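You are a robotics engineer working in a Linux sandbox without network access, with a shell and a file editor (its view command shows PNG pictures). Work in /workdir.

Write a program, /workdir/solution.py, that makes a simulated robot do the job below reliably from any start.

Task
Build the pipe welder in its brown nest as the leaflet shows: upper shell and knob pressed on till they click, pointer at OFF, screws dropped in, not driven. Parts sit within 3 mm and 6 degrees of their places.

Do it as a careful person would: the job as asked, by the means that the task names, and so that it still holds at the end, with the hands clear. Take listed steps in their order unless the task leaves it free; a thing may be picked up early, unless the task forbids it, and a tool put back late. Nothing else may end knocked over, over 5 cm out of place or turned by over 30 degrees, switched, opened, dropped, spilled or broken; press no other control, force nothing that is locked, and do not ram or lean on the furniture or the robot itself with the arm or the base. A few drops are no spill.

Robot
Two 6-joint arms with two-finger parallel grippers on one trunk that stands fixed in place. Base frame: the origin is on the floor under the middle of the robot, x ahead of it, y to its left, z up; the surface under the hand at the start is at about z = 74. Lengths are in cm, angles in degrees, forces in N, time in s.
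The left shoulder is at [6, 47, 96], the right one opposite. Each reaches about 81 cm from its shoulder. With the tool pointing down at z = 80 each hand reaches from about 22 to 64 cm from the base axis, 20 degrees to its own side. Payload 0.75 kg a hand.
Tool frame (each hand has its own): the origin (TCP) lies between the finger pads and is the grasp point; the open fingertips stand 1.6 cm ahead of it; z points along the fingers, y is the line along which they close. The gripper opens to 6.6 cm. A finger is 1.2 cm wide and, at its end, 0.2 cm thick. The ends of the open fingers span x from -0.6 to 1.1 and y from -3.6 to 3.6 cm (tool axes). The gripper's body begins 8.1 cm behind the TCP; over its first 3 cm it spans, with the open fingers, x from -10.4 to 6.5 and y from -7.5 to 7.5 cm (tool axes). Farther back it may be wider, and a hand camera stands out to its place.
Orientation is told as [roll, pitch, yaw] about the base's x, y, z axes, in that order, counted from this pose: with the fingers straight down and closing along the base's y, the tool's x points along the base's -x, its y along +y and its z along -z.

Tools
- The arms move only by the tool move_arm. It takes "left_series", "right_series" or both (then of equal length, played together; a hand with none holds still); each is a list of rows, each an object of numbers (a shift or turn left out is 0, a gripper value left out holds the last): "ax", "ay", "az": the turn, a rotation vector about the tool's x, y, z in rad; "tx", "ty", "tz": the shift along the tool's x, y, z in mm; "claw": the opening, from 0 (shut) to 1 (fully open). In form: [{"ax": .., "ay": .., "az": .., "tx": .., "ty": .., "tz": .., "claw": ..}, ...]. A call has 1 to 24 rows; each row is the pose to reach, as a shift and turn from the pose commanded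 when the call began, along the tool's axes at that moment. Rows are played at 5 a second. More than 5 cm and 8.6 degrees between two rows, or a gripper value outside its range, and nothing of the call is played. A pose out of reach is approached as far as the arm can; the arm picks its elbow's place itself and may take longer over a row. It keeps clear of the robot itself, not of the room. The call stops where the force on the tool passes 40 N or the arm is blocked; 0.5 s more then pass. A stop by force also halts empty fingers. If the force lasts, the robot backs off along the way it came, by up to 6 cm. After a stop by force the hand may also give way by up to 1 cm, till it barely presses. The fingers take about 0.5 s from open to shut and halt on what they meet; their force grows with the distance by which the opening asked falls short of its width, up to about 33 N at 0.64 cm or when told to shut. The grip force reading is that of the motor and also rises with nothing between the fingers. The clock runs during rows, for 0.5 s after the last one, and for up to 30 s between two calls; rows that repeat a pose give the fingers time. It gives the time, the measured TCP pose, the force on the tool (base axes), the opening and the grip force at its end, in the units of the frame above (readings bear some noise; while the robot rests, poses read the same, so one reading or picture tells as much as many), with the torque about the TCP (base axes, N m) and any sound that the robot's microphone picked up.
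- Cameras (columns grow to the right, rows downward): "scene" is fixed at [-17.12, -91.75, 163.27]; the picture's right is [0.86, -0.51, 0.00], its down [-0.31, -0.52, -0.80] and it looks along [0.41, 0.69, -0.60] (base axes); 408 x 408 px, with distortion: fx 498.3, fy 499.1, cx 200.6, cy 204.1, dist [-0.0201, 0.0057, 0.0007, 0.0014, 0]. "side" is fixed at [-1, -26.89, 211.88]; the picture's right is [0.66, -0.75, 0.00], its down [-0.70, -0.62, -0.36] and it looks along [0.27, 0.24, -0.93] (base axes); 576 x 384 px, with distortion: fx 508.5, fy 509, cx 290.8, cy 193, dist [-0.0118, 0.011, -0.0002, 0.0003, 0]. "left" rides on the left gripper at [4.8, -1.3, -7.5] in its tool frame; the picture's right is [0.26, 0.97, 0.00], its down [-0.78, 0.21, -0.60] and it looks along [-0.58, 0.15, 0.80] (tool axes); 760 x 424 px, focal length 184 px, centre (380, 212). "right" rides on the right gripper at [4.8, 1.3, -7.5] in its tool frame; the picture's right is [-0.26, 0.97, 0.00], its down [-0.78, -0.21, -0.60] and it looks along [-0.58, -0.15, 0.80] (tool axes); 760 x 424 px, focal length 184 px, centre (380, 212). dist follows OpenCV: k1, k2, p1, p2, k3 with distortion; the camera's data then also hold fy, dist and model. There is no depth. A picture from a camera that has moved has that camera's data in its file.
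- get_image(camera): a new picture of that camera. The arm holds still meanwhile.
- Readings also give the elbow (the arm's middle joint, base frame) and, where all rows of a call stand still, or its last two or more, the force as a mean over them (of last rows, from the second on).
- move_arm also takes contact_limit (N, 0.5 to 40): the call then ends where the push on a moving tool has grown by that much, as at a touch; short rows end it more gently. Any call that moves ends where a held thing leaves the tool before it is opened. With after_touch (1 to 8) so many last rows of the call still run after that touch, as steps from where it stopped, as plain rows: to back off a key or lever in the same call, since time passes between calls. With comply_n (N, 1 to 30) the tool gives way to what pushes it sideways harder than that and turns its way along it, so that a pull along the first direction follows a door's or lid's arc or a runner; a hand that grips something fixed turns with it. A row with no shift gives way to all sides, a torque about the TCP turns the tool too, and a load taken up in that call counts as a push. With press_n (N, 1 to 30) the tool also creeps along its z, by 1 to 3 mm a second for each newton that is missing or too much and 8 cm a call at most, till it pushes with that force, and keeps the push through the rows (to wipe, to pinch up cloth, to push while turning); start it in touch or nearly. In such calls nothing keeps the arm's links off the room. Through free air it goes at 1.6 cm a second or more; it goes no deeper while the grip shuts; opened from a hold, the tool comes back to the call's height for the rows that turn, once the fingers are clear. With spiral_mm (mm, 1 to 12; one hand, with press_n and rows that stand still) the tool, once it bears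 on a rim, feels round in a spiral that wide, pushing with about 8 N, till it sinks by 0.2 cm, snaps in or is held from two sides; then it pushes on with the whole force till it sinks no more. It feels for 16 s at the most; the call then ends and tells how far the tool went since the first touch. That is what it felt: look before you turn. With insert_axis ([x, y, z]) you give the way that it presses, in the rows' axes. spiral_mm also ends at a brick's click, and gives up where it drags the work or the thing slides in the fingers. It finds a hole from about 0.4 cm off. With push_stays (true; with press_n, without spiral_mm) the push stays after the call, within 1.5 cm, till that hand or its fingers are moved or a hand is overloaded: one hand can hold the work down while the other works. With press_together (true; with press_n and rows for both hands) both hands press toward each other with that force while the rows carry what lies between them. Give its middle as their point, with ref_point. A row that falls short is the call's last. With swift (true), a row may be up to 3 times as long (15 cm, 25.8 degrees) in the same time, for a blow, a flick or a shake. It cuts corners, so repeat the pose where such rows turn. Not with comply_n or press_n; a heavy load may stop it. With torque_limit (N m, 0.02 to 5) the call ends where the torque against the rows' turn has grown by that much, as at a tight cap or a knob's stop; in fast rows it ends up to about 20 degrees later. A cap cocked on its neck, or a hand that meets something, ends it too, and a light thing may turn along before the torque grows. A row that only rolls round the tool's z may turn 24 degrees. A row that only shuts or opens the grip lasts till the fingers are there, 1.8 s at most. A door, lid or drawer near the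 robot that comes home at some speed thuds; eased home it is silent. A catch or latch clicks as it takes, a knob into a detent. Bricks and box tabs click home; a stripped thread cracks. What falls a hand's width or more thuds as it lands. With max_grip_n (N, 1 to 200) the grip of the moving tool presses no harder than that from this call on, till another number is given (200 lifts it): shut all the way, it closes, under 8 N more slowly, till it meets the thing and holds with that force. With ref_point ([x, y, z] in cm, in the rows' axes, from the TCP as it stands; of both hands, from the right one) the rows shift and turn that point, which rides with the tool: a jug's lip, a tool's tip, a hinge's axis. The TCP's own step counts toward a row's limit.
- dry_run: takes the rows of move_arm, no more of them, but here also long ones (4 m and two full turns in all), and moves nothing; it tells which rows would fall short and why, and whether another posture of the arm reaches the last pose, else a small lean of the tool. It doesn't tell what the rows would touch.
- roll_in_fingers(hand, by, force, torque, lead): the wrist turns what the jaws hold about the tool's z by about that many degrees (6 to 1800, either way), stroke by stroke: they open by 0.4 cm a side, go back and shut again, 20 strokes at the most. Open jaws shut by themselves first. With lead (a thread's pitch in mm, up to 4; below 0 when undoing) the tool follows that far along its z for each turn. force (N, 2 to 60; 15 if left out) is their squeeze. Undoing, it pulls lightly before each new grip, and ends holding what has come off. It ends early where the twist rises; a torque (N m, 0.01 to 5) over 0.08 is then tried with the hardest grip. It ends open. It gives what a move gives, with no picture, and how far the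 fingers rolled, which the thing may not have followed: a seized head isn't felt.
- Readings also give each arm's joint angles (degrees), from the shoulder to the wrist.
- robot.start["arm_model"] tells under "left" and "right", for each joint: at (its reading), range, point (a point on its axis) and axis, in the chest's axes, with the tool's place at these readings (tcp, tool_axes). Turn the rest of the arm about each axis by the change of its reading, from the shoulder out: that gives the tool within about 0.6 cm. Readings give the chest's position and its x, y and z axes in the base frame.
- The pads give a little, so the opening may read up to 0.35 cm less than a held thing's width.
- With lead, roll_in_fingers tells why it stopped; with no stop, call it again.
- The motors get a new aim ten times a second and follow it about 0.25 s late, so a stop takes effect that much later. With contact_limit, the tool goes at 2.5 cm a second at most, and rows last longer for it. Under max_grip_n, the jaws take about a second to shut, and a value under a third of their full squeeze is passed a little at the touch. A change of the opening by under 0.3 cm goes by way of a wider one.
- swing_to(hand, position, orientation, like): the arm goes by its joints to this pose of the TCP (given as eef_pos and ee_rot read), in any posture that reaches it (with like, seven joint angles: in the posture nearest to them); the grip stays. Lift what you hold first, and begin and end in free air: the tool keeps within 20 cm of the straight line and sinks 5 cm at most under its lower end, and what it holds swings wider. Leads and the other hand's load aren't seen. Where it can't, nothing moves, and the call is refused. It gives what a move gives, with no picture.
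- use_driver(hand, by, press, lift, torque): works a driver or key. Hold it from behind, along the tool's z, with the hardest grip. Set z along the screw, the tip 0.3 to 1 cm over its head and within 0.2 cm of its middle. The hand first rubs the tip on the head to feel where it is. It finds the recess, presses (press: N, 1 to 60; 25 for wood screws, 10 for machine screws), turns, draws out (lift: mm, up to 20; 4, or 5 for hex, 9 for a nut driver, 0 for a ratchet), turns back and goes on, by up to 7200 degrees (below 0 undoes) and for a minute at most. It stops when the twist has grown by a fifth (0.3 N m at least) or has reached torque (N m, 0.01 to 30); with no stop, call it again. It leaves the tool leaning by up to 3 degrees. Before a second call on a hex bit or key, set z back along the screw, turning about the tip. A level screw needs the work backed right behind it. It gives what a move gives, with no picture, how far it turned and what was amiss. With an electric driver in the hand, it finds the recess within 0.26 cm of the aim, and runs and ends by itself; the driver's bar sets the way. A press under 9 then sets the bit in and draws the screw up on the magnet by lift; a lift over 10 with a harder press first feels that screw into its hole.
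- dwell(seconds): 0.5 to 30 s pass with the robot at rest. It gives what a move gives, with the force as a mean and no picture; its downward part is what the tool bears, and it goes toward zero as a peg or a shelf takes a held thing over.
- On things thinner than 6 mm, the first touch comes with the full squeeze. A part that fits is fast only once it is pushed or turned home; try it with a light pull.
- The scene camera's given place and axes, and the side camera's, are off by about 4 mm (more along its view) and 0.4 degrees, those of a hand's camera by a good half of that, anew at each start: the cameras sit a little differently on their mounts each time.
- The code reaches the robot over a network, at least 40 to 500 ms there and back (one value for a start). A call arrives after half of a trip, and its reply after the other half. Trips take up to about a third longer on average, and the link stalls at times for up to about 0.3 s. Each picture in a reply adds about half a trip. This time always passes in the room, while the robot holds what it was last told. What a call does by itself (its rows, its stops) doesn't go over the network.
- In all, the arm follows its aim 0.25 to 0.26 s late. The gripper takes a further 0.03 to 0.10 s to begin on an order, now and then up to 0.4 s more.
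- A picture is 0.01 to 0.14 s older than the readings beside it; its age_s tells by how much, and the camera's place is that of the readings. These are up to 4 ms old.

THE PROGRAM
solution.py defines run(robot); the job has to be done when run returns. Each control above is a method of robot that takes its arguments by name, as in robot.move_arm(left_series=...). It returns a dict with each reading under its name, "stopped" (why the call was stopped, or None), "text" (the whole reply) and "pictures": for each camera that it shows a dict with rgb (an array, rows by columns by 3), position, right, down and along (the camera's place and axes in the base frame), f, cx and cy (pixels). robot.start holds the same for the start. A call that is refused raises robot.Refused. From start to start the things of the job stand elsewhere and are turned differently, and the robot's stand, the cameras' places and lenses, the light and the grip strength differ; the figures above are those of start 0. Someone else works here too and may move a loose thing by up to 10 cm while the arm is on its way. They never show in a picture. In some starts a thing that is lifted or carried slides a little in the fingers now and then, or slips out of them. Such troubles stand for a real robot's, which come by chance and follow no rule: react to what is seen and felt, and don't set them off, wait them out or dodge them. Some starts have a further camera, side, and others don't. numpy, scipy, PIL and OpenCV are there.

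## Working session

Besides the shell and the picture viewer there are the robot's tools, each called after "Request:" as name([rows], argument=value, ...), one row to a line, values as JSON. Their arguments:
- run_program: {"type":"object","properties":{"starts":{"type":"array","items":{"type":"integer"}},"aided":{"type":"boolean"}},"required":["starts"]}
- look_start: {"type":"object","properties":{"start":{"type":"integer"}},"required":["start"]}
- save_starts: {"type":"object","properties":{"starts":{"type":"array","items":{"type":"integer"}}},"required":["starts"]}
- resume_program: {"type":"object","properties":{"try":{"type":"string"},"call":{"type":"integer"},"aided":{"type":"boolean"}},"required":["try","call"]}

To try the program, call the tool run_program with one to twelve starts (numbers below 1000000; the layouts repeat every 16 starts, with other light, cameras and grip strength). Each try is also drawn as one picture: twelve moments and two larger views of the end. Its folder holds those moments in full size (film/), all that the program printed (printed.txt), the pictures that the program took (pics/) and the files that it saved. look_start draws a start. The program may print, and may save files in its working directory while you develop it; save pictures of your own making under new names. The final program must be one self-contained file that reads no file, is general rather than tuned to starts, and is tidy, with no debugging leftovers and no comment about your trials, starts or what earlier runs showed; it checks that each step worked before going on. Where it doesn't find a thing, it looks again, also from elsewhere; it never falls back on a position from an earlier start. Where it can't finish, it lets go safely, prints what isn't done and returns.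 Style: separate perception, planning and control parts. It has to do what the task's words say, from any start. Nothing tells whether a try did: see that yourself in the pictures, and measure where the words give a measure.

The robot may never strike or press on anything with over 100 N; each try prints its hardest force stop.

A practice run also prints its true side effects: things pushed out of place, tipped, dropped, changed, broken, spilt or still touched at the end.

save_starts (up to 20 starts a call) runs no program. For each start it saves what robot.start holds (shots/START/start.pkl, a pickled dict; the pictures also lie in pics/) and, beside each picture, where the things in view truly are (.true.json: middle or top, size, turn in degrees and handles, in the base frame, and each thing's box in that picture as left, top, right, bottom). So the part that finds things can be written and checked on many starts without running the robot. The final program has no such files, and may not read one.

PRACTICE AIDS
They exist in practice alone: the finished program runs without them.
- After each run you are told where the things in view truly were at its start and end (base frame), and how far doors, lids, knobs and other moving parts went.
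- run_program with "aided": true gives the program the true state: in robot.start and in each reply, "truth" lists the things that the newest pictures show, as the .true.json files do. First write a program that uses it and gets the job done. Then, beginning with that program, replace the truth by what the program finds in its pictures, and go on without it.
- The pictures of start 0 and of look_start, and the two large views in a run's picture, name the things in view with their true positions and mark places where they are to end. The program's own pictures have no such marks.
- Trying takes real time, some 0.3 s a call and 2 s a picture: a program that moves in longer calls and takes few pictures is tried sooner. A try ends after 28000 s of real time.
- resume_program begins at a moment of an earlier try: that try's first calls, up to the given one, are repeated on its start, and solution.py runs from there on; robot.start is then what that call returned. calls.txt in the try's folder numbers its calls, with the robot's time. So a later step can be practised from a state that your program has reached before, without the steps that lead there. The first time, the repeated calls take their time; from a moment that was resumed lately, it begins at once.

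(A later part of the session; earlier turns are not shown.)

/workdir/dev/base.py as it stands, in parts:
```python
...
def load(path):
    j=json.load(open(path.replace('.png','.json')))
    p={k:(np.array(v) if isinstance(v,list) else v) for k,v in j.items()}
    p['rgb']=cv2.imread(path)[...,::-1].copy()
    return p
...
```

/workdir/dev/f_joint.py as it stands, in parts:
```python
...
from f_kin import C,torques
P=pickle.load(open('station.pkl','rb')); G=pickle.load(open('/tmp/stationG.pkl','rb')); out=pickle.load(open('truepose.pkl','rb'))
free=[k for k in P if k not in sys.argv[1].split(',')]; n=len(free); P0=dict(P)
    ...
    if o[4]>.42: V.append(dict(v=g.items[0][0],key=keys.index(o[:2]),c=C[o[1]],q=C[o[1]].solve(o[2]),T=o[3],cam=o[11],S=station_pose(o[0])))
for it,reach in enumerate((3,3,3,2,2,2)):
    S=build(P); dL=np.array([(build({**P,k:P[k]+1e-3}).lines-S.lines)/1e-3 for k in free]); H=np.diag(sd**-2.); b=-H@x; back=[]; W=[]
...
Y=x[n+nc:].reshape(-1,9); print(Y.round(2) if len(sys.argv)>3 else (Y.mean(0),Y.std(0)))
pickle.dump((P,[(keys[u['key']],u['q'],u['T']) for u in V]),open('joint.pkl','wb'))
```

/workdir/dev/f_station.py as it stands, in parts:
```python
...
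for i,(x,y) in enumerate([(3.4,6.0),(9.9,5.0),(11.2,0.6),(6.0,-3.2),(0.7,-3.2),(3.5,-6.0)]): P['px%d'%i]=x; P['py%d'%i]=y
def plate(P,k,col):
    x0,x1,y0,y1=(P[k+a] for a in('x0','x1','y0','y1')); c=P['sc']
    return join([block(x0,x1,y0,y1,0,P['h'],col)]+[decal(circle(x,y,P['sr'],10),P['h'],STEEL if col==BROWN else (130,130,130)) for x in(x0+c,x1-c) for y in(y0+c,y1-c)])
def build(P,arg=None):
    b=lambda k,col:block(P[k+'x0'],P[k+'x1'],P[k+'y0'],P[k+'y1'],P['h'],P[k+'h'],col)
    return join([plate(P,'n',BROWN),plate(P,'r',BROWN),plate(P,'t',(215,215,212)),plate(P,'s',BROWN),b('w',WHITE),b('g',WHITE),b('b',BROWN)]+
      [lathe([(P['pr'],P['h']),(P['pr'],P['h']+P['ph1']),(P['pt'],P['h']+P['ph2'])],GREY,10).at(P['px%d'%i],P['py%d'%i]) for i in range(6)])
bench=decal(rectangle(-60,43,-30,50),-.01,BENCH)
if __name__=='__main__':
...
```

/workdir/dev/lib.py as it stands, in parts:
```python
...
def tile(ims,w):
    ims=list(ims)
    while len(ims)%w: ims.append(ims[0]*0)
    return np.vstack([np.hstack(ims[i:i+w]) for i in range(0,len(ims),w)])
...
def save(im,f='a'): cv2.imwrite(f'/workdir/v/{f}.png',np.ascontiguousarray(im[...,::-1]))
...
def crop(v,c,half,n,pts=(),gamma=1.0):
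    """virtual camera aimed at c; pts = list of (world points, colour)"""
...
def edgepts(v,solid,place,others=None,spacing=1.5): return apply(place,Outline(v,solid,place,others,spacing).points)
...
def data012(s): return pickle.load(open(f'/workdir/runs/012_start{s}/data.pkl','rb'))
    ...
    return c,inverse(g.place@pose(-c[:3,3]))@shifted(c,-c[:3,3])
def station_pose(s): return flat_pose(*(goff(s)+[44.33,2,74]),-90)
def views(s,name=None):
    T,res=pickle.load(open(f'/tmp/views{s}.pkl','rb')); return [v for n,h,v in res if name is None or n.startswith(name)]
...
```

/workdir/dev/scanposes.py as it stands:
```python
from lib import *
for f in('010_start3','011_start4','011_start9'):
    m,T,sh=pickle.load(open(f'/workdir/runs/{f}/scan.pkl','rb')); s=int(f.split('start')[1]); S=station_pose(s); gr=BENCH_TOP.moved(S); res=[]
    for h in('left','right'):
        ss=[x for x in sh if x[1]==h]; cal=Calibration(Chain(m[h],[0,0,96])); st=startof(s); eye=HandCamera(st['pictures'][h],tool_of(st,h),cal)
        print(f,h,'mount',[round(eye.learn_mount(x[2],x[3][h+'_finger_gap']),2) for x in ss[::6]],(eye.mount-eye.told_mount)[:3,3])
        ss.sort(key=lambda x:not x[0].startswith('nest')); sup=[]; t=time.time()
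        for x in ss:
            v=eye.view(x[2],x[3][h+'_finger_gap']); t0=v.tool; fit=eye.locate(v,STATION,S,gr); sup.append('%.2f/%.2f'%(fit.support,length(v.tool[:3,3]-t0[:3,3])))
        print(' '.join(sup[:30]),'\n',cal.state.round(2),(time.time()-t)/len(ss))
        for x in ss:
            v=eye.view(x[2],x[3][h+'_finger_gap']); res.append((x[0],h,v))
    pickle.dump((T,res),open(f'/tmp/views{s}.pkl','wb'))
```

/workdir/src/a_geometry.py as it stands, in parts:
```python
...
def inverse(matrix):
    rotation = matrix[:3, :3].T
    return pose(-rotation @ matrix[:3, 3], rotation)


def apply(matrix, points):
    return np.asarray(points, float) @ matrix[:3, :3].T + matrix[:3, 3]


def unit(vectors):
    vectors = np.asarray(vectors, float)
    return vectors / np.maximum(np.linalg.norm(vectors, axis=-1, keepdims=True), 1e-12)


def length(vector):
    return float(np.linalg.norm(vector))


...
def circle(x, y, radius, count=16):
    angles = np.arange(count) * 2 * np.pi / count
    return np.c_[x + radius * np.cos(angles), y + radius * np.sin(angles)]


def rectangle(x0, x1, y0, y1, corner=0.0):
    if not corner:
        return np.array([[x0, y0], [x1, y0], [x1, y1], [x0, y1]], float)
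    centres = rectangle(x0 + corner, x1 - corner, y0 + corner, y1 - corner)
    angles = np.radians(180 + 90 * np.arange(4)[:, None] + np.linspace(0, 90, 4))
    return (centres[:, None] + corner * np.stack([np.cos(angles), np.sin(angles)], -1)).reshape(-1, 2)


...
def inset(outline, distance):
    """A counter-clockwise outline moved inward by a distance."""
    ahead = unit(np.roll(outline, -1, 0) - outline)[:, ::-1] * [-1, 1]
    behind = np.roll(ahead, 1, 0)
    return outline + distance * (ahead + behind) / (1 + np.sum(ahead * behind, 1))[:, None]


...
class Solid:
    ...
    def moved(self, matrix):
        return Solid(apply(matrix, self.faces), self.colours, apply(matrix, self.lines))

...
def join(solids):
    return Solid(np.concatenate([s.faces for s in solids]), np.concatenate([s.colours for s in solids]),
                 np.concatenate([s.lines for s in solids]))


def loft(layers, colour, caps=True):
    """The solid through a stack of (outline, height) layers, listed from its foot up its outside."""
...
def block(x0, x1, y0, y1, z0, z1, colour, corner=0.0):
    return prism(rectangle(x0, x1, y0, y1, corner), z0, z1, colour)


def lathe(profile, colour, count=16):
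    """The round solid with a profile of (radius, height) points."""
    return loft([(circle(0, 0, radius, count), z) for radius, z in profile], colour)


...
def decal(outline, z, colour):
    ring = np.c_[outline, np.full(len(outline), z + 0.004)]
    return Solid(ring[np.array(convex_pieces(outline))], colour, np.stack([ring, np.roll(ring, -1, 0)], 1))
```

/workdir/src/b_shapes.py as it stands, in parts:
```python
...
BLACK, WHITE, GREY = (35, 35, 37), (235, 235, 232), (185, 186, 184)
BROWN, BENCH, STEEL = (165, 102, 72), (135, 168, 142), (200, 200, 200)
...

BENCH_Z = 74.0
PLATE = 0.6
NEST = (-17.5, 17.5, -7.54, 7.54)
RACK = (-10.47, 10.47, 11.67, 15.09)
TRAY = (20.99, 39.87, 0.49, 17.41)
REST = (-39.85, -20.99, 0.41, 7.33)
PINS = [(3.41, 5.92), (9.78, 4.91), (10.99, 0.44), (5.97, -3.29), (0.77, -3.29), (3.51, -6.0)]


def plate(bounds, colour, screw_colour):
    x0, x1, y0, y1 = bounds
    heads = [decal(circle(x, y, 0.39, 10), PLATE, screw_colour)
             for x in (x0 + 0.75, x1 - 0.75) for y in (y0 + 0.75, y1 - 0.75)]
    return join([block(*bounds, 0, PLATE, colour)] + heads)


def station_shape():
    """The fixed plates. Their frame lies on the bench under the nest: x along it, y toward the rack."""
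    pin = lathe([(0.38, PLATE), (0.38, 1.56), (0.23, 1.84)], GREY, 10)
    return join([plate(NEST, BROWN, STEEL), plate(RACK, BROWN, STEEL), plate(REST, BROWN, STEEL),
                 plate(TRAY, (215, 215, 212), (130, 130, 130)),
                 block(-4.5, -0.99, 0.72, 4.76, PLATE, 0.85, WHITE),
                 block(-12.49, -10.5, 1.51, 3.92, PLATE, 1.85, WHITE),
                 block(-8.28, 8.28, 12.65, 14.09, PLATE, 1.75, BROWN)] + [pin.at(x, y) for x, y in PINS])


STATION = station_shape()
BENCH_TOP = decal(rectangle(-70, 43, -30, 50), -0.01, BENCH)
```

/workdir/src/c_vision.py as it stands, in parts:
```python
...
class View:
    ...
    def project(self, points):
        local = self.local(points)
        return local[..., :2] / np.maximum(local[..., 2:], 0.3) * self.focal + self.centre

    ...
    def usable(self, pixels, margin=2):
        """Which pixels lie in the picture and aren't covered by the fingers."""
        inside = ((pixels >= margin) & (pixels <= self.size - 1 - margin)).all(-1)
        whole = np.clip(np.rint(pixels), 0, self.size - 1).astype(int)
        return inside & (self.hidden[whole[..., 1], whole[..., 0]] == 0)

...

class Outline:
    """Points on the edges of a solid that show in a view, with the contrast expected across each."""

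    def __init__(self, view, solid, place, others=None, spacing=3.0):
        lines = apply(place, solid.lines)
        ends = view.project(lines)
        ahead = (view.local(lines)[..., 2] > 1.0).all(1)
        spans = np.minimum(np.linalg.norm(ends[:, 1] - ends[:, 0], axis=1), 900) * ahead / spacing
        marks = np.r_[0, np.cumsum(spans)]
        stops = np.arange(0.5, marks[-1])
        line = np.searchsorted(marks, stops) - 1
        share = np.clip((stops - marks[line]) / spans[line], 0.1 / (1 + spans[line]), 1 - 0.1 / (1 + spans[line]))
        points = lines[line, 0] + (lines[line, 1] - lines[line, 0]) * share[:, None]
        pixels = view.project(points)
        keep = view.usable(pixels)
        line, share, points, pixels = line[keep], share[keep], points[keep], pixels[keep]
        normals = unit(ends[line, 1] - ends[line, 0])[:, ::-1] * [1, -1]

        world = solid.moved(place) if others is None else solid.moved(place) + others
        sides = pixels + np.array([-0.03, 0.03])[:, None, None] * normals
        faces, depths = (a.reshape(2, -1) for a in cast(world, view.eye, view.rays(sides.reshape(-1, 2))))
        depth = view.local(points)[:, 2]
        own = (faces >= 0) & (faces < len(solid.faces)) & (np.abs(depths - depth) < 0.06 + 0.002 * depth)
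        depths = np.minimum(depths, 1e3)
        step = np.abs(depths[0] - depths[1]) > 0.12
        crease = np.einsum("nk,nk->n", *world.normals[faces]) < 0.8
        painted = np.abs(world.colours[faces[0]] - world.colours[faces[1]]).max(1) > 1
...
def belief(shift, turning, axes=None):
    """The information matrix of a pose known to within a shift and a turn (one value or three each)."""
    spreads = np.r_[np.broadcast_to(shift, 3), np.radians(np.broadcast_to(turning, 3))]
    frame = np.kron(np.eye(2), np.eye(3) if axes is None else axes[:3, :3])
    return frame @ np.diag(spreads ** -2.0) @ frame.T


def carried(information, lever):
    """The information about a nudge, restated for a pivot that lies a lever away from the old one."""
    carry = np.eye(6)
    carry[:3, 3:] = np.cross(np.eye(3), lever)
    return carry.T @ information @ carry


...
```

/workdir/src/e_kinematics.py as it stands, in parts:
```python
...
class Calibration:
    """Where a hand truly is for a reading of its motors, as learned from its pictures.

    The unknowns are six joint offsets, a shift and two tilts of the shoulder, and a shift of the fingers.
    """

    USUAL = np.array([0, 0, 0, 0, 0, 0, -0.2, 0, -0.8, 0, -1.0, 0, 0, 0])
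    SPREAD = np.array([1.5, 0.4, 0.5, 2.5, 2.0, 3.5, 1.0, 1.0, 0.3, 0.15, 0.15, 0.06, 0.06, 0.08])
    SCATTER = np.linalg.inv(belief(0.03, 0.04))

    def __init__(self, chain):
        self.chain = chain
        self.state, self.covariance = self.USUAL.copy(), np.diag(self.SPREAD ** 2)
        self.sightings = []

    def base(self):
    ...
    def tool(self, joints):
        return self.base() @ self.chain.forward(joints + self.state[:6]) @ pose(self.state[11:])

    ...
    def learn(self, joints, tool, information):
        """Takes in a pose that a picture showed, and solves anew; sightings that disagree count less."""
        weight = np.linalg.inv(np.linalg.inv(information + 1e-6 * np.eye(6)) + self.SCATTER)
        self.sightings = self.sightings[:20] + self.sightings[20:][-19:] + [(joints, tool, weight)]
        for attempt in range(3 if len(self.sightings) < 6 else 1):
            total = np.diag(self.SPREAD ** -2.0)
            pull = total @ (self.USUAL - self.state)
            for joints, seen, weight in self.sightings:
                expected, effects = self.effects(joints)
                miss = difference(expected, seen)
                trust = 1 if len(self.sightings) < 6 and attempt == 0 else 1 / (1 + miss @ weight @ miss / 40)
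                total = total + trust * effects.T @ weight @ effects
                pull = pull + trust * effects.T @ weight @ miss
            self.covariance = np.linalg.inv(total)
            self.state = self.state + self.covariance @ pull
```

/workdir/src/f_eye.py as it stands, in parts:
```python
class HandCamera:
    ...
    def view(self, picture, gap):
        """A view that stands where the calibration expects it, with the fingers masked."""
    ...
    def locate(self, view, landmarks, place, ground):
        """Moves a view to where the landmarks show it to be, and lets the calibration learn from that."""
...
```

View /workdir/v/a.png

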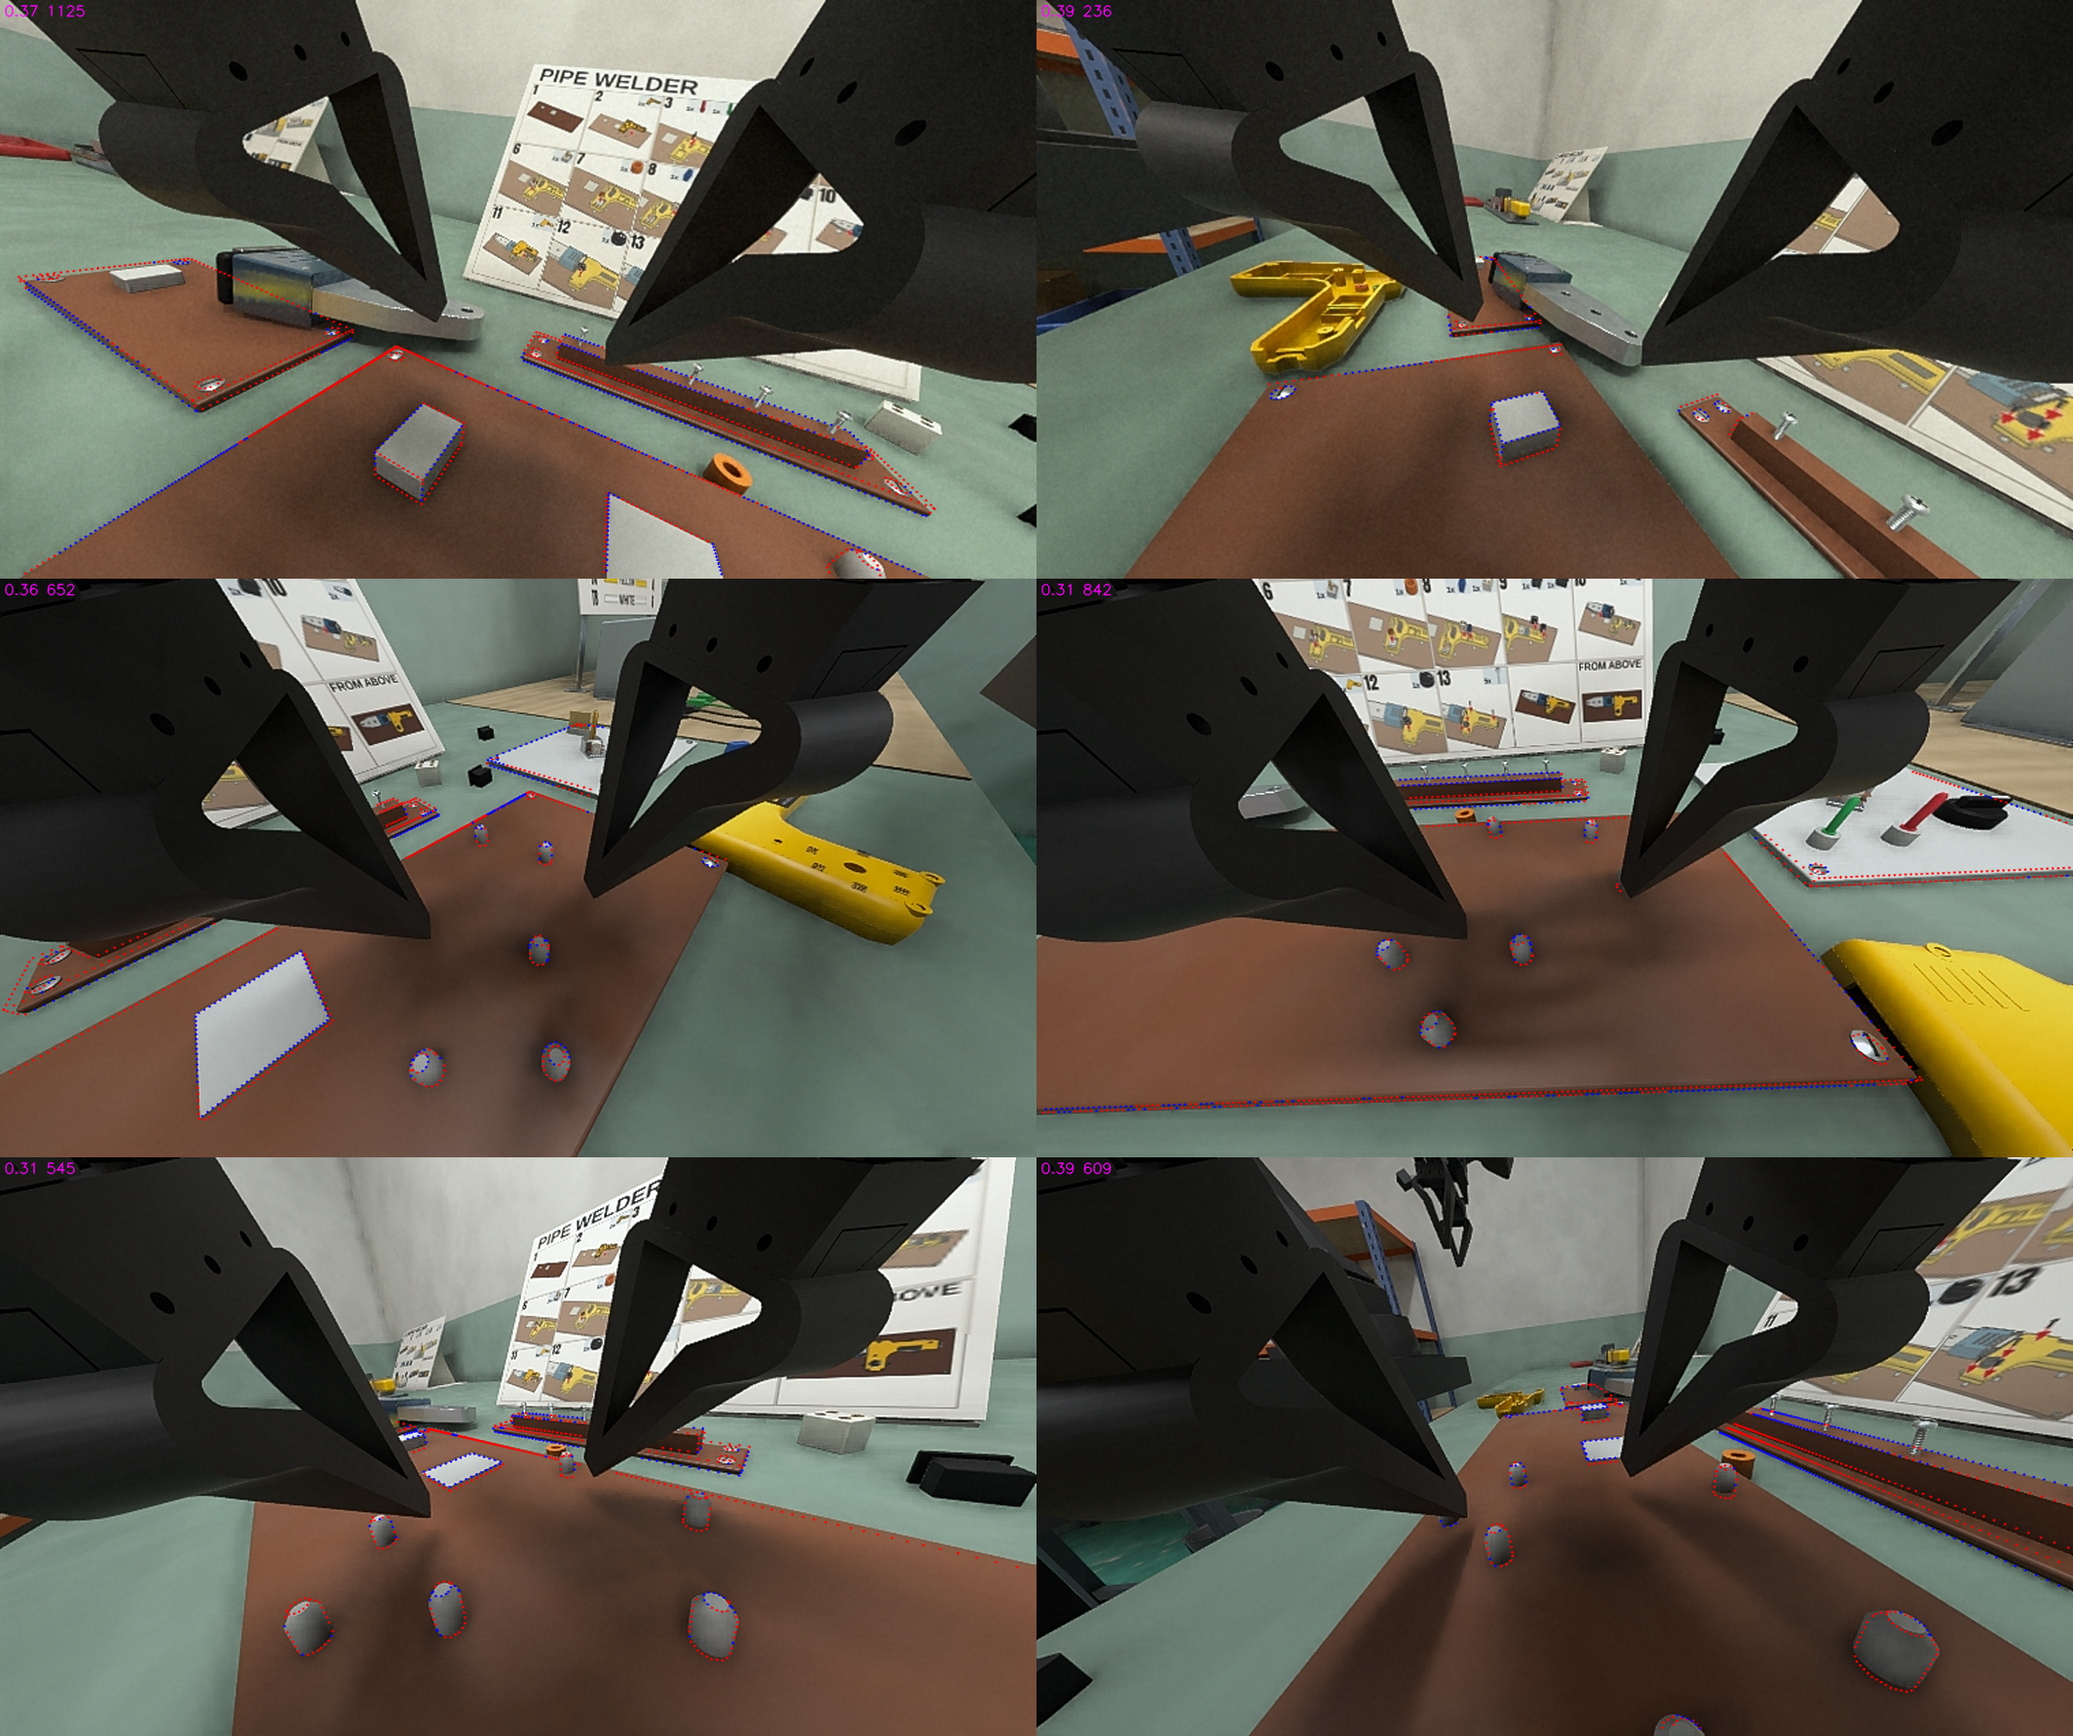

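```bash
cd /workdir; python - <<'E'
s=open('/workdir/src/c_vision.py').read()
a=s.index("        lines = apply(place, solid.lines)\n"); b=s.index("        world = solid.moved(place) if")
s=s[:a]+'''        lines = apply(place, solid.lines)
        line, share, normals = sample_lines(view, lines, spacing)
        points = lines[line, 0] + (lines[line, 1] - lines[line, 0]) * share[:, None]
        pixels = view.project(points)
        keep = view.usable(pixels)
        line, share, normals, points, pixels = line[keep], share[keep], normals[keep], points[keep], pixels[keep]

'''+s[b:]
s=s.replace('''class Outline:''','''def sample_lines(view, lines, spacing):
    """Evenly spaced points on the lines in a picture: each one's line, its share of that, and its normal."""
    local = view.local(lines)
    low, high = -view.centre / view.focal, (view.size - view.centre) / view.focal
    margins = np.concatenate([local[..., :2] - low * local[..., 2:], high * local[..., 2:] - local[..., :2],
                              local[..., 2:] - 1.0], 2)
    crossings = margins[:, 0] / (margins[:, 0] - margins[:, 1] + 1e-12)
    shares = np.c_[np.where(margins[:, 0] < 0, crossings, 0).max(1), np.where(margins[:, 1] < 0, crossings, 1).min(1)]
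    seen = (shares[:, 1] > shares[:, 0]) & (margins.max(1) > 0).all(1)
    ends = lines[:, :1] + (lines[:, 1:] - lines[:, :1]) * np.clip(shares, 0, 1)[..., None]
    pixels, depths = view.project(ends), view.local(ends)[..., 2]
    spans = np.linalg.norm(pixels[:, 1] - pixels[:, 0], axis=1) * seen / spacing
    marks = np.r_[0, np.cumsum(spans)]
    stops = np.arange(0.5, marks[-1])
    line = np.searchsorted(marks, stops) - 1
    edge = 0.1 / (1 + spans[line])
    along = np.clip((stops - marks[line]) / spans[line], edge, 1 - edge)
    along = along * depths[line, 0] / (along * depths[line, 0] + (1 - along) * depths[line, 1])
    normals = unit(pixels[line, 1] - pixels[line, 0])[:, ::-1] * [1, -1]
    return line, shares[line, 0] + along * (shares[line, 1] - shares[line, 0]), normals


class Outline:''')
open('/workdir/src/c_vision.py','w').write(s)
E
cd dev; cat >> lib.py <<'E'
def best_views(V,c,n,maxd=30,elev=(0,90)):
    L=[]
    for v in V:
        d=np.asarray(c)-v.eye; e=np.degrees(np.arcsin(-unit(d)[2]))
        if v.local(c)[2]>2 and v.usable(v.project(c)+np.array([[0,0],[12,0],[-12,0],[0,12],[0,-12]])).all() and length(d)<maxd and elev[0]<=e<=elev[1]: L.append((length(d)*unit(v.local(c))[2],v))
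    L.sort(key=lambda x:x[0]); return [v for _,v in L[:n]]
E
cat > t1.py <<'E'
from lib import *
ims=[]
S=station_pose(9); V=views(9)
for c in ((-1,.7,.7),(-4.5,4.7,.7),(17.3,-7.3,.5),(17.3,7.3,.5),(10.3,11.8,.5),(21.2,.7,.5),(9.78,4.9,1.2),(-11.5,2.7,1.2),(7,13.3,2)):
  c=apply(S,c)
  for v in best_views(V,c,2,elev=(10,50)): ims.append(crop(v,c,1.6,360,[(edgepts(v,STATION,S,BENCH_TOP.moved(S),4),(255,0,0))],.7))
save(tile(ims,6))
E
python t1.py
```

```text
(no output)
```

View /workdir/v/a.png

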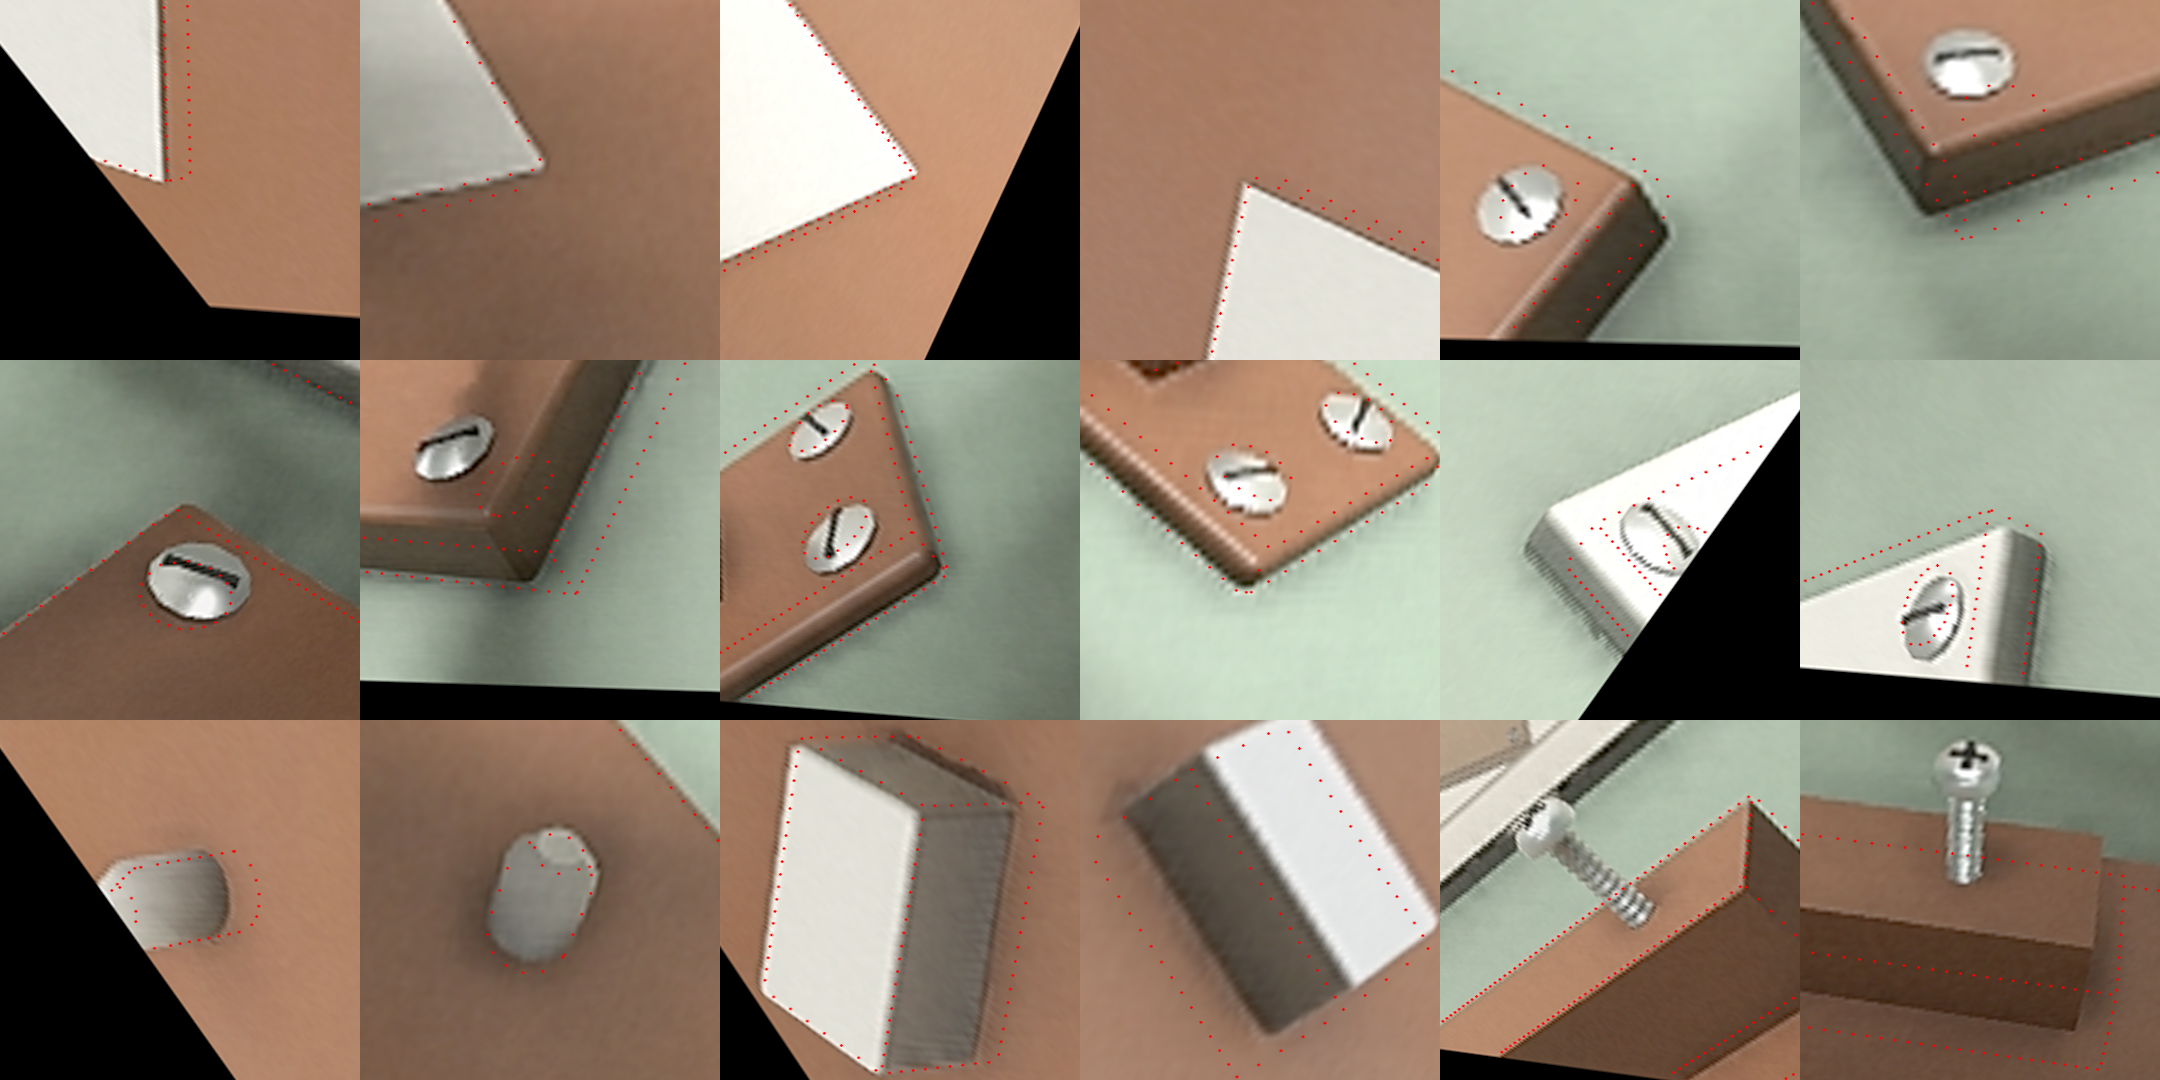

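```bash
cd /workdir/dev; python - <<'E'
import pickle
P=pickle.load(open('joint.pkl','rb'))[0]; del P['h']
P.update(nh=.8,rh=.4,th=.6,sh=.6,bev=.12,wh=.85,ph1=.76,ph2=1.04,bh=1.7,sd=.08,ry0=11.6,ry1=15.,ny0=-7.5,ny1=7.5)
pickle.dump(P,open('station.pkl','wb'))
s=open('f_station.py').read()
a=s.index('def plate(P'); b=s.index('bench=decal')
s=s[:a]+'''def plate(P,k,col):
    x0,x1,y0,y1=(P[k+a] for a in('x0','x1','y0','y1')); c=P['sc']; h=P[k+'h']; b=P['bev']; o=rectangle(x0,x1,y0,y1)
    return join([loft([(o,0),(o,h-b),(inset(o,.3*b),h-.3*b),(inset(o,b),h)],col)]+[decal(circle(x,y,P['sr'],10),h+P['sd'],STEEL if col==BROWN else (130,130,130)) for x in(x0+c,x1-c) for y in(y0+c,y1-c)])
def build(P,arg=None):
    b=lambda k,col,z:block(P[k+'x0'],P[k+'x1'],P[k+'y0'],P[k+'y1'],z,P[k+'h'],col); h=P['nh']
    return join([plate(P,'n',BROWN),plate(P,'r',BROWN),plate(P,'t',(215,215,212)),plate(P,'s',BROWN),decal(rectangle(P['wx0'],P['wx1'],P['wy0'],P['wy1']),P['wh'],WHITE),b('g',WHITE,h),b('b',BROWN,P['rh'])]+
      [lathe([(P['pr'],h),(P['pr'],h+P['ph1']),(P['pt'],h+P['ph2'])],GREY,10).at(P['px%d'%i],P['py%d'%i]) for i in range(6)])
'''+s[b:]
open('f_station.py','w').write(s)
E
python f_joint.py nx0,nx1,th lu,lf,g1,g2,g4,try,tx,rx,bx  | tail -5
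```

```text
4 support 0.6821 [0.017 0.015 0.012 0.014 0.012 0.012]
5 support 0.6969 [0.017 0.015 0.012 0.014 0.012 0.012]
nx0=-17.50 nx1=17.50 ny0=-7.59 ny1=7.41 sc=0.79 sr=0.39 pr=0.40 pt=0.23 ph1=0.80 ph2=1.11 wx0=-4.52 wx1=-0.99 wy0=0.69 wy1=4.74 wh=1.00 gx0=-12.51 gx1=-10.52 gy0=1.52 gy1=3.91 gh=1.98 rx0=-10.49 rx1=10.50 ry0=11.63 ry1=15.23 bx0=-8.24 bx1=8.25 by0=12.75 by1=14.16 bh=1.61 tx0=21.01 tx1=39.99 ty0=0.40 ty1=17.40 sx0=-40.04 sx1=-21.02 sy0=0.41 sy1=7.42 px0=3.40 py0=5.87 px1=9.81 py1=4.86 px2=11.01 py2=0.42 px3=5.97 py3=-3.30 px4=0.76 py4=-3.30 px5=3.50 py5=-6.02 nh=0.93 rh=0.32 th=0.60 sh=0.49 bev=0.12 sd=0.04
f1=-0.01(0.01) f2=-0.05(0.02) f4=0.11(0.07) g1=-0.00(0.00) g2=0.00(0.00) g4=-0.00(0.00) tx=-0.00(0.00) tz=0.01(0.03) try=-0.00(0.00) ry=-0.06(0.04) sx=-0.09(0.17) sy=0.02(0.12) sz=0.03(0.14) lu=0.00(0.00) lf=0.00(0.00) by=0.04(0.05) bx=0.00(0.00) rx=0.00(0.00)
(array([ 0.176,  0.105,  0.076, -0.497, -0.337, -0.557, -0.001,  0.   ,  0.   ]), array([0.704, 0.262, 0.416, 2.264, 1.578, 3.209, 0.609, 0.197, 0.206]))
```

```bash
cd /workdir/dev; python - <<'E'
import pickle
P=pickle.load(open('joint.pkl','rb'))[0]; P['ny0']=-7.6; P['ny1']=7.4; P.update(nh=1.,wh=1.05,gh=2.03,rh=.4,sh=.6,bh=1.65); pickle.dump(P,open('station.pkl','wb'))
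E
sed -i 's/enumerate((3,3,3,2,2,2))/enumerate((4,4,3,3,3,2,2,2,2,2))/' f_joint.py; python f_joint.py nx0,nx1,ny0 lu,lf,g1,g2,g4,try,tx,rx,bx,by,ry v | tail -19
```

```text
9 support 0.7212 [0.017 0.015 0.012 0.014 0.012 0.011]
nx0=-17.50 nx1=17.50 ny0=-7.60 ny1=7.41 sc=0.80 sr=0.40 pr=0.40 pt=0.23 ph1=0.78 ph2=1.11 wx0=-4.52 wx1=-0.98 wy0=0.69 wy1=4.73 wh=0.97 gx0=-12.50 gx1=-10.51 gy0=1.51 gy1=3.90 gh=1.95 rx0=-10.50 rx1=10.51 ry0=11.60 ry1=15.23 bx0=-8.24 bx1=8.25 by0=12.73 by1=14.14 bh=1.57 tx0=20.99 tx1=40.03 ty0=0.40 ty1=17.44 sx0=-40.04 sx1=-21.00 sy0=0.41 sy1=7.43 px0=3.41 py0=5.87 px1=9.81 py1=4.85 px2=11.01 py2=0.41 px3=5.98 py3=-3.30 px4=0.76 py4=-3.30 px5=3.50 py5=-6.02 nh=0.89 rh=0.30 th=0.46 sh=0.47 bev=0.14 sd=0.05
f1=0.00(0.01) f2=-0.05(0.02) f4=0.15(0.06) g1=-0.00(0.00) g2=0.00(0.00) g4=-0.00(0.00) tx=-0.00(0.00) tz=0.03(0.03) try=-0.00(0.00) ry=-0.00(0.00) sx=-0.10(0.13) sy=-0.00(0.12) sz=-0.04(0.14) lu=0.00(0.00) lf=0.00(0.00) by=0.00(0.00) bx=-0.00(0.00) rx=0.00(0.00)
[[ 0.54 -0.15  0.01 -1.66  1.54  4.32  0.49  0.06 -0.18]
 [-0.93 -0.4   0.48  2.88  0.16  1.17  0.37 -0.17 -0.13]
 [ 0.14  0.19  0.65 -0.6  -2.63 -2.83 -0.45  0.17  0.33]
 [ 1.15  0.39 -0.13 -3.82  0.09  2.53  0.13  0.25  0.07]
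 [-0.04  0.09 -0.04  0.12 -2.55 -0.05 -0.95  0.02 -0.03]
 [ 0.96  0.1  -0.15 -2.52 -3.07  6.17 -1.04  0.01 -0.08]
 [ 0.26 -0.19  0.38 -1.15  1.88 -2.07  0.86  0.18 -0.02]
 [ 0.9   0.03  0.4  -2.56 -0.45 -6.78  0.19  0.11  0.04]
 [-0.92  0.14 -0.2   3.3  -0.28  2.36 -0.19 -0.35 -0.1 ]
 [ 0.47  0.19  0.7  -0.61  2.07  0.34  1.24 -0.23  0.57]
 [ 0.43  0.12 -0.67 -1.58 -0.64 -2.43 -0.58  0.19 -0.22]
 [ 0.57  0.25 -0.27 -1.76 -0.22 -3.09 -0.1   0.1  -0.08]
 [ 0.03  0.29 -0.44  0.03 -0.92  0.06 -0.41 -0.04 -0.06]
 [ 0.26  0.19 -0.01 -0.73  1.88 -2.69  0.73  0.05  0.  ]
 [ 0.62 -0.37  0.86 -1.79 -1.49 -3.11 -0.03  0.14  0.06]
 [-1.45 -0.48  0.31  4.96 -1.19 -2.99 -0.29 -0.47 -0.17]]
```

```bash
cd /workdir; python - <<'E'
s=open('src/b_shapes.py').read()
a=s.index('BENCH_Z = 74.0')
s=s[:a]+'''BENCH_Z = 74.0
NEST = (-17.5, 17.5, -7.5, 7.5, 1.0)
RACK = (-10.5, 10.5, 11.7, 15.32, 0.4)
TRAY = (21.0, 40.0, 0.5, 17.52, 0.6)
REST = (-40.0, -21.0, 0.5, 7.52, 0.6)
PINS = [(3.41, 5.97), (9.81, 4.95), (11.01, 0.51), (5.98, -3.2), (0.76, -3.2), (3.5, -5.92)]


def plate(bounds, colour, screw_colour):
    x0, x1, y0, y1, top = bounds
    edge = rectangle(x0, x1, y0, y1)
    layers = [(0.14, 0), (0.042, 0.042), (0, 0.14), (0, top - 0.14), (0.042, top - 0.042), (0.14, top)]
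    heads = [decal(circle(x, y, 0.4, 10), top + 0.05, screw_colour)
             for x in (x0 + 0.8, x1 - 0.8) for y in (y0 + 0.8, y1 - 0.8)]
    return join([loft([(inset(edge, depth), z) for depth, z in layers], colour)] + heads)


def station_shape():
    """The fixed plates. Their frame lies on the bench under the nest: x along it, y toward the rack."""
    pin = lathe([(0.4, 1.0), (0.4, 1.78), (0.23, 2.11)], GREY, 10)
    return join([plate(NEST, BROWN, STEEL), plate(RACK, BROWN, STEEL), plate(REST, BROWN, STEEL),
                 plate(TRAY, (215, 215, 212), (130, 130, 130)),
                 decal(rectangle(-4.52, -0.98, 0.79, 4.83), 1.07, WHITE),
                 block(-12.5, -10.5, 1.61, 4.0, 1.0, 2.05, WHITE),
                 block(-8.25, 8.25, 12.82, 14.23, 0.4, 1.68, BROWN)] + [pin.at(x, y) for x, y in PINS])


STATION = station_shape()
BENCH_TOP = decal(rectangle(-70, 43, -30, 50), -0.01, BENCH)
'''
open('src/b_shapes.py','w').write(s)
s=open('src/e_kinematics.py').read()
s=s.replace("    USUAL = np.array([0, 0, 0, 0, 0, 0, -0.2, 0, -0.8, 0, -1.0, 0, 0, 0])\n","").replace("self.USUAL.copy()","np.zeros(len(self.SPREAD))").replace("total @ (self.USUAL - self.state)","-total @ self.state").replace("0.3, 0.15, 0.15, 0.06","0.3, 0.1, 0.1, 0.06")
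open('src/e_kinematics.py','w').write(s)
E
sed -i 's/\[44.33,2,74\]/[44.2,2,74]/' dev/lib.py
cd dev; python - <<'E'
s=open('scanposes.py').read()
s=s.replace("        for x in ss:\n            v=eye.view(x[2],x[3][h+'_finger_gap']); t0","""        pre=[(x[2],x[3]) for x in data012(4)[1] if x[1]==h][::-1] if s==4 else []
        for p,r in pre: eye.locate(eye.view(p,r[h+'_finger_gap']),STATION,S,gr)
        for x in ss:
            v=eye.view(x[2],x[3][h+'_finger_gap']); t0""")
s=s.replace("res.append((x[0],h,v))","""f=Fit(v,STATION,S,carried(belief(.15,.2),S[:3,3]-v.tool[:3,3]),gr,(5,3,2),3.); v.off=length((S@inverse(f.place)@v.tool-v.tool)[:3,3]) if f.count>50 else -1; v.sup=f.support; v._smooth=None; res.append((x[0],h,v))
        print(np.round([v.off for _,hh,v in res if hh==h],2))""").replace("for f in(","for fn in(").replace("{f}","{fn}").replace("int(f.split","int(fn.split").replace("print(f,h","print(fn,h")
open('scanposes.py','w').write(s)
E
python scanposes.py
```

```text
010_start3 left mount [0.42, 0.42, 0.43, 0.47, 0.47, 0.46, 0.47, 0.45] [-0.078  0.13   0.283]
0.73/0.27 0.71/0.06 0.76/0.07 0.74/0.05 0.79/0.02 0.72/0.06 0.74/0.04 0.73/0.04 0.63/0.05 0.68/0.02 0.66/0.05 0.62/0.03 0.60/0.03 0.64/0.04 0.61/0.02 0.61/0.04 0.56/0.04 0.63/0.02 0.75/0.03 0.71/0.02 0.63/0.01 0.74/0.01 0.69/0.01 0.09/0.00 0.14/0.00 0.16/0.00 0.17/0.00 0.22/0.00 0.02/0.00 0.72/0.06 
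 [ 0.97 -0.23 -0.32 -3.1   0.99 -2.16  0.17  0.21 -0.19 -0.16  0.18  0.04  0.04 -0.03] 0.021671801805496216
[0.02 0.02 0.04 0.01 0.03 0.03 0.02 0.04 0.05 0.04 0.04 0.06 0.06 0.04 0.06 0.05 0.04 0.04 0.05 0.03 0.03 0.02 0.04 0.27 0.27 0.17 0.07 0.08 0.14 0.03 0.04 0.04 0.04 0.02 0.06 0.05 0.04 0.1  0.05
 0.09 0.09 0.07 0.06 0.02 0.03 0.03 0.07 0.07]
010_start3 right mount [0.45, 0.43, 0.45, 0.35, 0.45, 0.41, 0.47, 0.48, 0.36, 0.48, 0.5] [ 0.281 -0.153 -0.038]
0.77/0.61 0.78/0.09 0.69/0.05 0.76/0.03 0.68/0.04 0.60/0.07 0.71/0.02 0.74/0.03 0.74/0.01 0.64/0.04 0.60/0.02 0.64/0.02 0.76/0.00 0.78/0.05 0.11/0.00 0.03/0.00 0.06/0.00 0.02/0.00 0.13/0.00 0.01/0.00 0.04/0.00 0.03/0.00 0.11/0.00 0.10/0.00 0.08/0.00 0.08/0.00 0.11/0.00 0.79/0.03 0.84/0.00 0.78/0.01 
 [-0.01 -0.12  0.05  0.07 -1.77 -3.06 -0.57  0.01  0.06  0.05  0.13 -0.   -0.07  0.02] 0.019313947971050557
[ 0.02  0.01  0.05  0.05  0.02  0.06  0.    0.03  0.04  0.01  0.04  0.03  0.04  0.05  0.1   0.12  0.15  0.22  0.1  -1.    0.2   0.24  0.15  0.1   0.18  0.06  0.04  0.03  0.02  0.05  0.06  0.02  0.05
  0.04  0.05 -1.   -1.   -1.    0.02  0.01  0.03  0.02  0.03  0.02  0.01  0.02  0.05  0.02  0.03  0.06  0.1   0.01  0.06  0.    0.32  0.07  0.13  0.22  0.08  0.06  0.03  0.35  0.35  0.05  0.14]
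011_start4 left mount [0.44, 0.41, 0.47, 0.47, 0.44, 0.48] [ 0.282 -0.19   0.161]
0.83/0.01 0.80/0.03 0.78/0.02 0.77/0.02 0.76/0.01 0.76/0.03 0.76/0.01 0.78/0.01 0.62/0.03 0.88/0.02 0.77/0.01 0.71/0.04 0.79/0.01 0.71/0.02 0.78/0.01 0.72/0.01 0.80/0.04 0.65/0.04 0.80/0.03 0.76/0.03 0.60/0.02 0.41/0.02 0.56/0.02 0.61/0.01 0.61/0.02 0.77/0.02 0.52/0.00 0.53/0.01 0.52/0.01 0.45/0.01 
 [-0.11  0.04 -0.11  0.12 -2.5  -0.07 -0.99  0.   -0.04 -0.01  0.03 -0.07  0.09 -0.09] 0.034871116280555725
[0.01 0.03 0.02 0.01 0.02 0.05 0.04 0.04 0.07 0.02 0.05 0.05 0.02 0.03 0.03 0.04 0.04 0.05 0.05 0.08 0.05 0.05 0.04 0.02 0.05 0.03 0.04 0.03 0.07 0.1  0.09 0.06]
011_start4 right mount [0.47, 0.45, 0.48, 0.44, 0.45, 0.43, 0.44, 0.36, 0.41, 0.44, 0.48, 0.44, 0.4] [ 0.232 -0.151 -0.509]
0.79/0.05 0.82/0.03 0.79/0.02 0.72/0.02 0.75/0.02 0.74/0.02 0.77/0.01 0.63/0.05 0.70/0.01 0.79/0.03 0.78/0.03 0.63/0.02 0.71/0.04 0.75/0.03 0.72/0.03 0.69/0.09 0.60/0.01 0.63/0.07 0.67/0.03 0.60/0.02 0.65/0.03 0.81/0.02 0.62/0.03 0.76/0.01 0.74/0.01 0.72/0.03 0.65/0.03 0.65/0.02 0.83/0.01 0.79/0.02 
 [ 0.92 -0.03 -0.3  -2.54 -3.05  6.08 -1.15  0.02  0.01 -0.05  0.18 -0.02  0.02  0.02] 0.025132267903058957
[0.05 0.02 0.03 0.02 0.03 0.01 0.01 0.07 0.01 0.04 0.04 0.03 0.05 0.05 0.03 0.11 0.04 0.04 0.05 0.03 0.09 0.04 0.08 0.03 0.01 0.05 0.04 0.02 0.02 0.03 0.16 0.07 0.11 0.22 0.24 0.05 0.13 0.12 0.03
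 0.04 0.03 0.09 0.18 0.18 0.   0.18 0.12 0.1  0.23 0.04 0.03 0.19 0.19 0.15 0.21 0.04 0.03 0.09 0.01 0.02 0.05 0.05 0.04 0.04 0.01 0.09 0.09 0.04 0.07 0.02 0.11 0.21 0.01 0.16 0.15 0.04 0.08 0.03]
011_start9 left mount [0.36, 0.44, 0.44, 0.44] [ 0.147 -0.121 -0.274]
0.71/0.13 0.80/0.14 0.74/0.11 0.65/0.09 0.71/0.05 0.67/0.07 0.71/0.03 0.68/0.08 0.62/0.04 0.68/0.03 0.63/0.02 0.62/0.01 0.41/0.05 0.51/0.01 0.55/0.05 0.60/0.03 0.54/0.05 0.58/0.03 0.37/0.00 0.33/0.00 0.61/0.04 0.46/0.03 
 [-0.15 -0.01  0.    0.18  0.   -1.55  0.11  0.07 -0.09  0.02  0.06  0.04 -0.07 -0.14] 0.023066726597872646
[0.02 0.03 0.03 0.05 0.03 0.03 0.07 0.07 0.04 0.02 0.06 0.05 0.13 0.09 0.06 0.06 0.07 0.05 0.09 0.05 0.07 0.09]
011_start9 right mount [0.43, 0.41, 0.44, 0.42, 0.41, 0.39, 0.34, 0.44, 0.46, 0.44, 0.42, 0.36, 0.4, 0.4, 0.45] [-0.217 -0.08  -0.106]
0.71/0.55 0.84/0.01 0.84/0.06 0.82/0.05 0.74/0.03 0.79/0.04 0.75/0.02 0.74/0.01 0.76/0.02 0.72/0.01 0.66/0.02 0.53/0.02 0.63/0.02 0.55/0.01 0.73/0.05 0.63/0.07 0.69/0.01 0.71/0.03 0.66/0.02 0.59/0.02 0.60/0.02 0.54/0.02 0.51/0.02 0.06/0.00 0.06/0.00 0.06/0.00 0.05/0.00 0.47/0.02 0.08/0.00 0.80/0.03 
 [-0.86 -0.2   0.48  2.73  0.5   4.75  0.37 -0.2   0.19  0.06  0.03 -0.03  0.    0.06] 0.018313444985283745
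[ 0.02  0.02  0.03  0.03  0.02  0.05  0.02  0.02  0.03  0.03  0.02  0.02  0.01  0.02  0.02  0.05  0.01  0.04  0.04  0.04  0.05  0.03  0.02  0.17  0.2   0.21  0.16  0.02 -1.    0.02  0.08  0.04  0.04
  0.02  0.01  0.04  0.02  0.04  0.04  0.09  0.06  0.06  0.05  0.29  0.34  0.38  0.17  0.15  0.25  0.4   0.42  0.26  0.12  0.15  0.41  0.43  0.05  0.02  0.04  0.02  0.43  0.22  0.35 -1.    0.42  0.26
  0.34  0.04  0.04  0.26  0.25  0.43  0.39  0.05  0.03  0.34  0.35  0.39  0.17  0.02  0.02  0.29  0.19  0.35  0.13  0.36  0.23  0.35  0.3   0.31]
```

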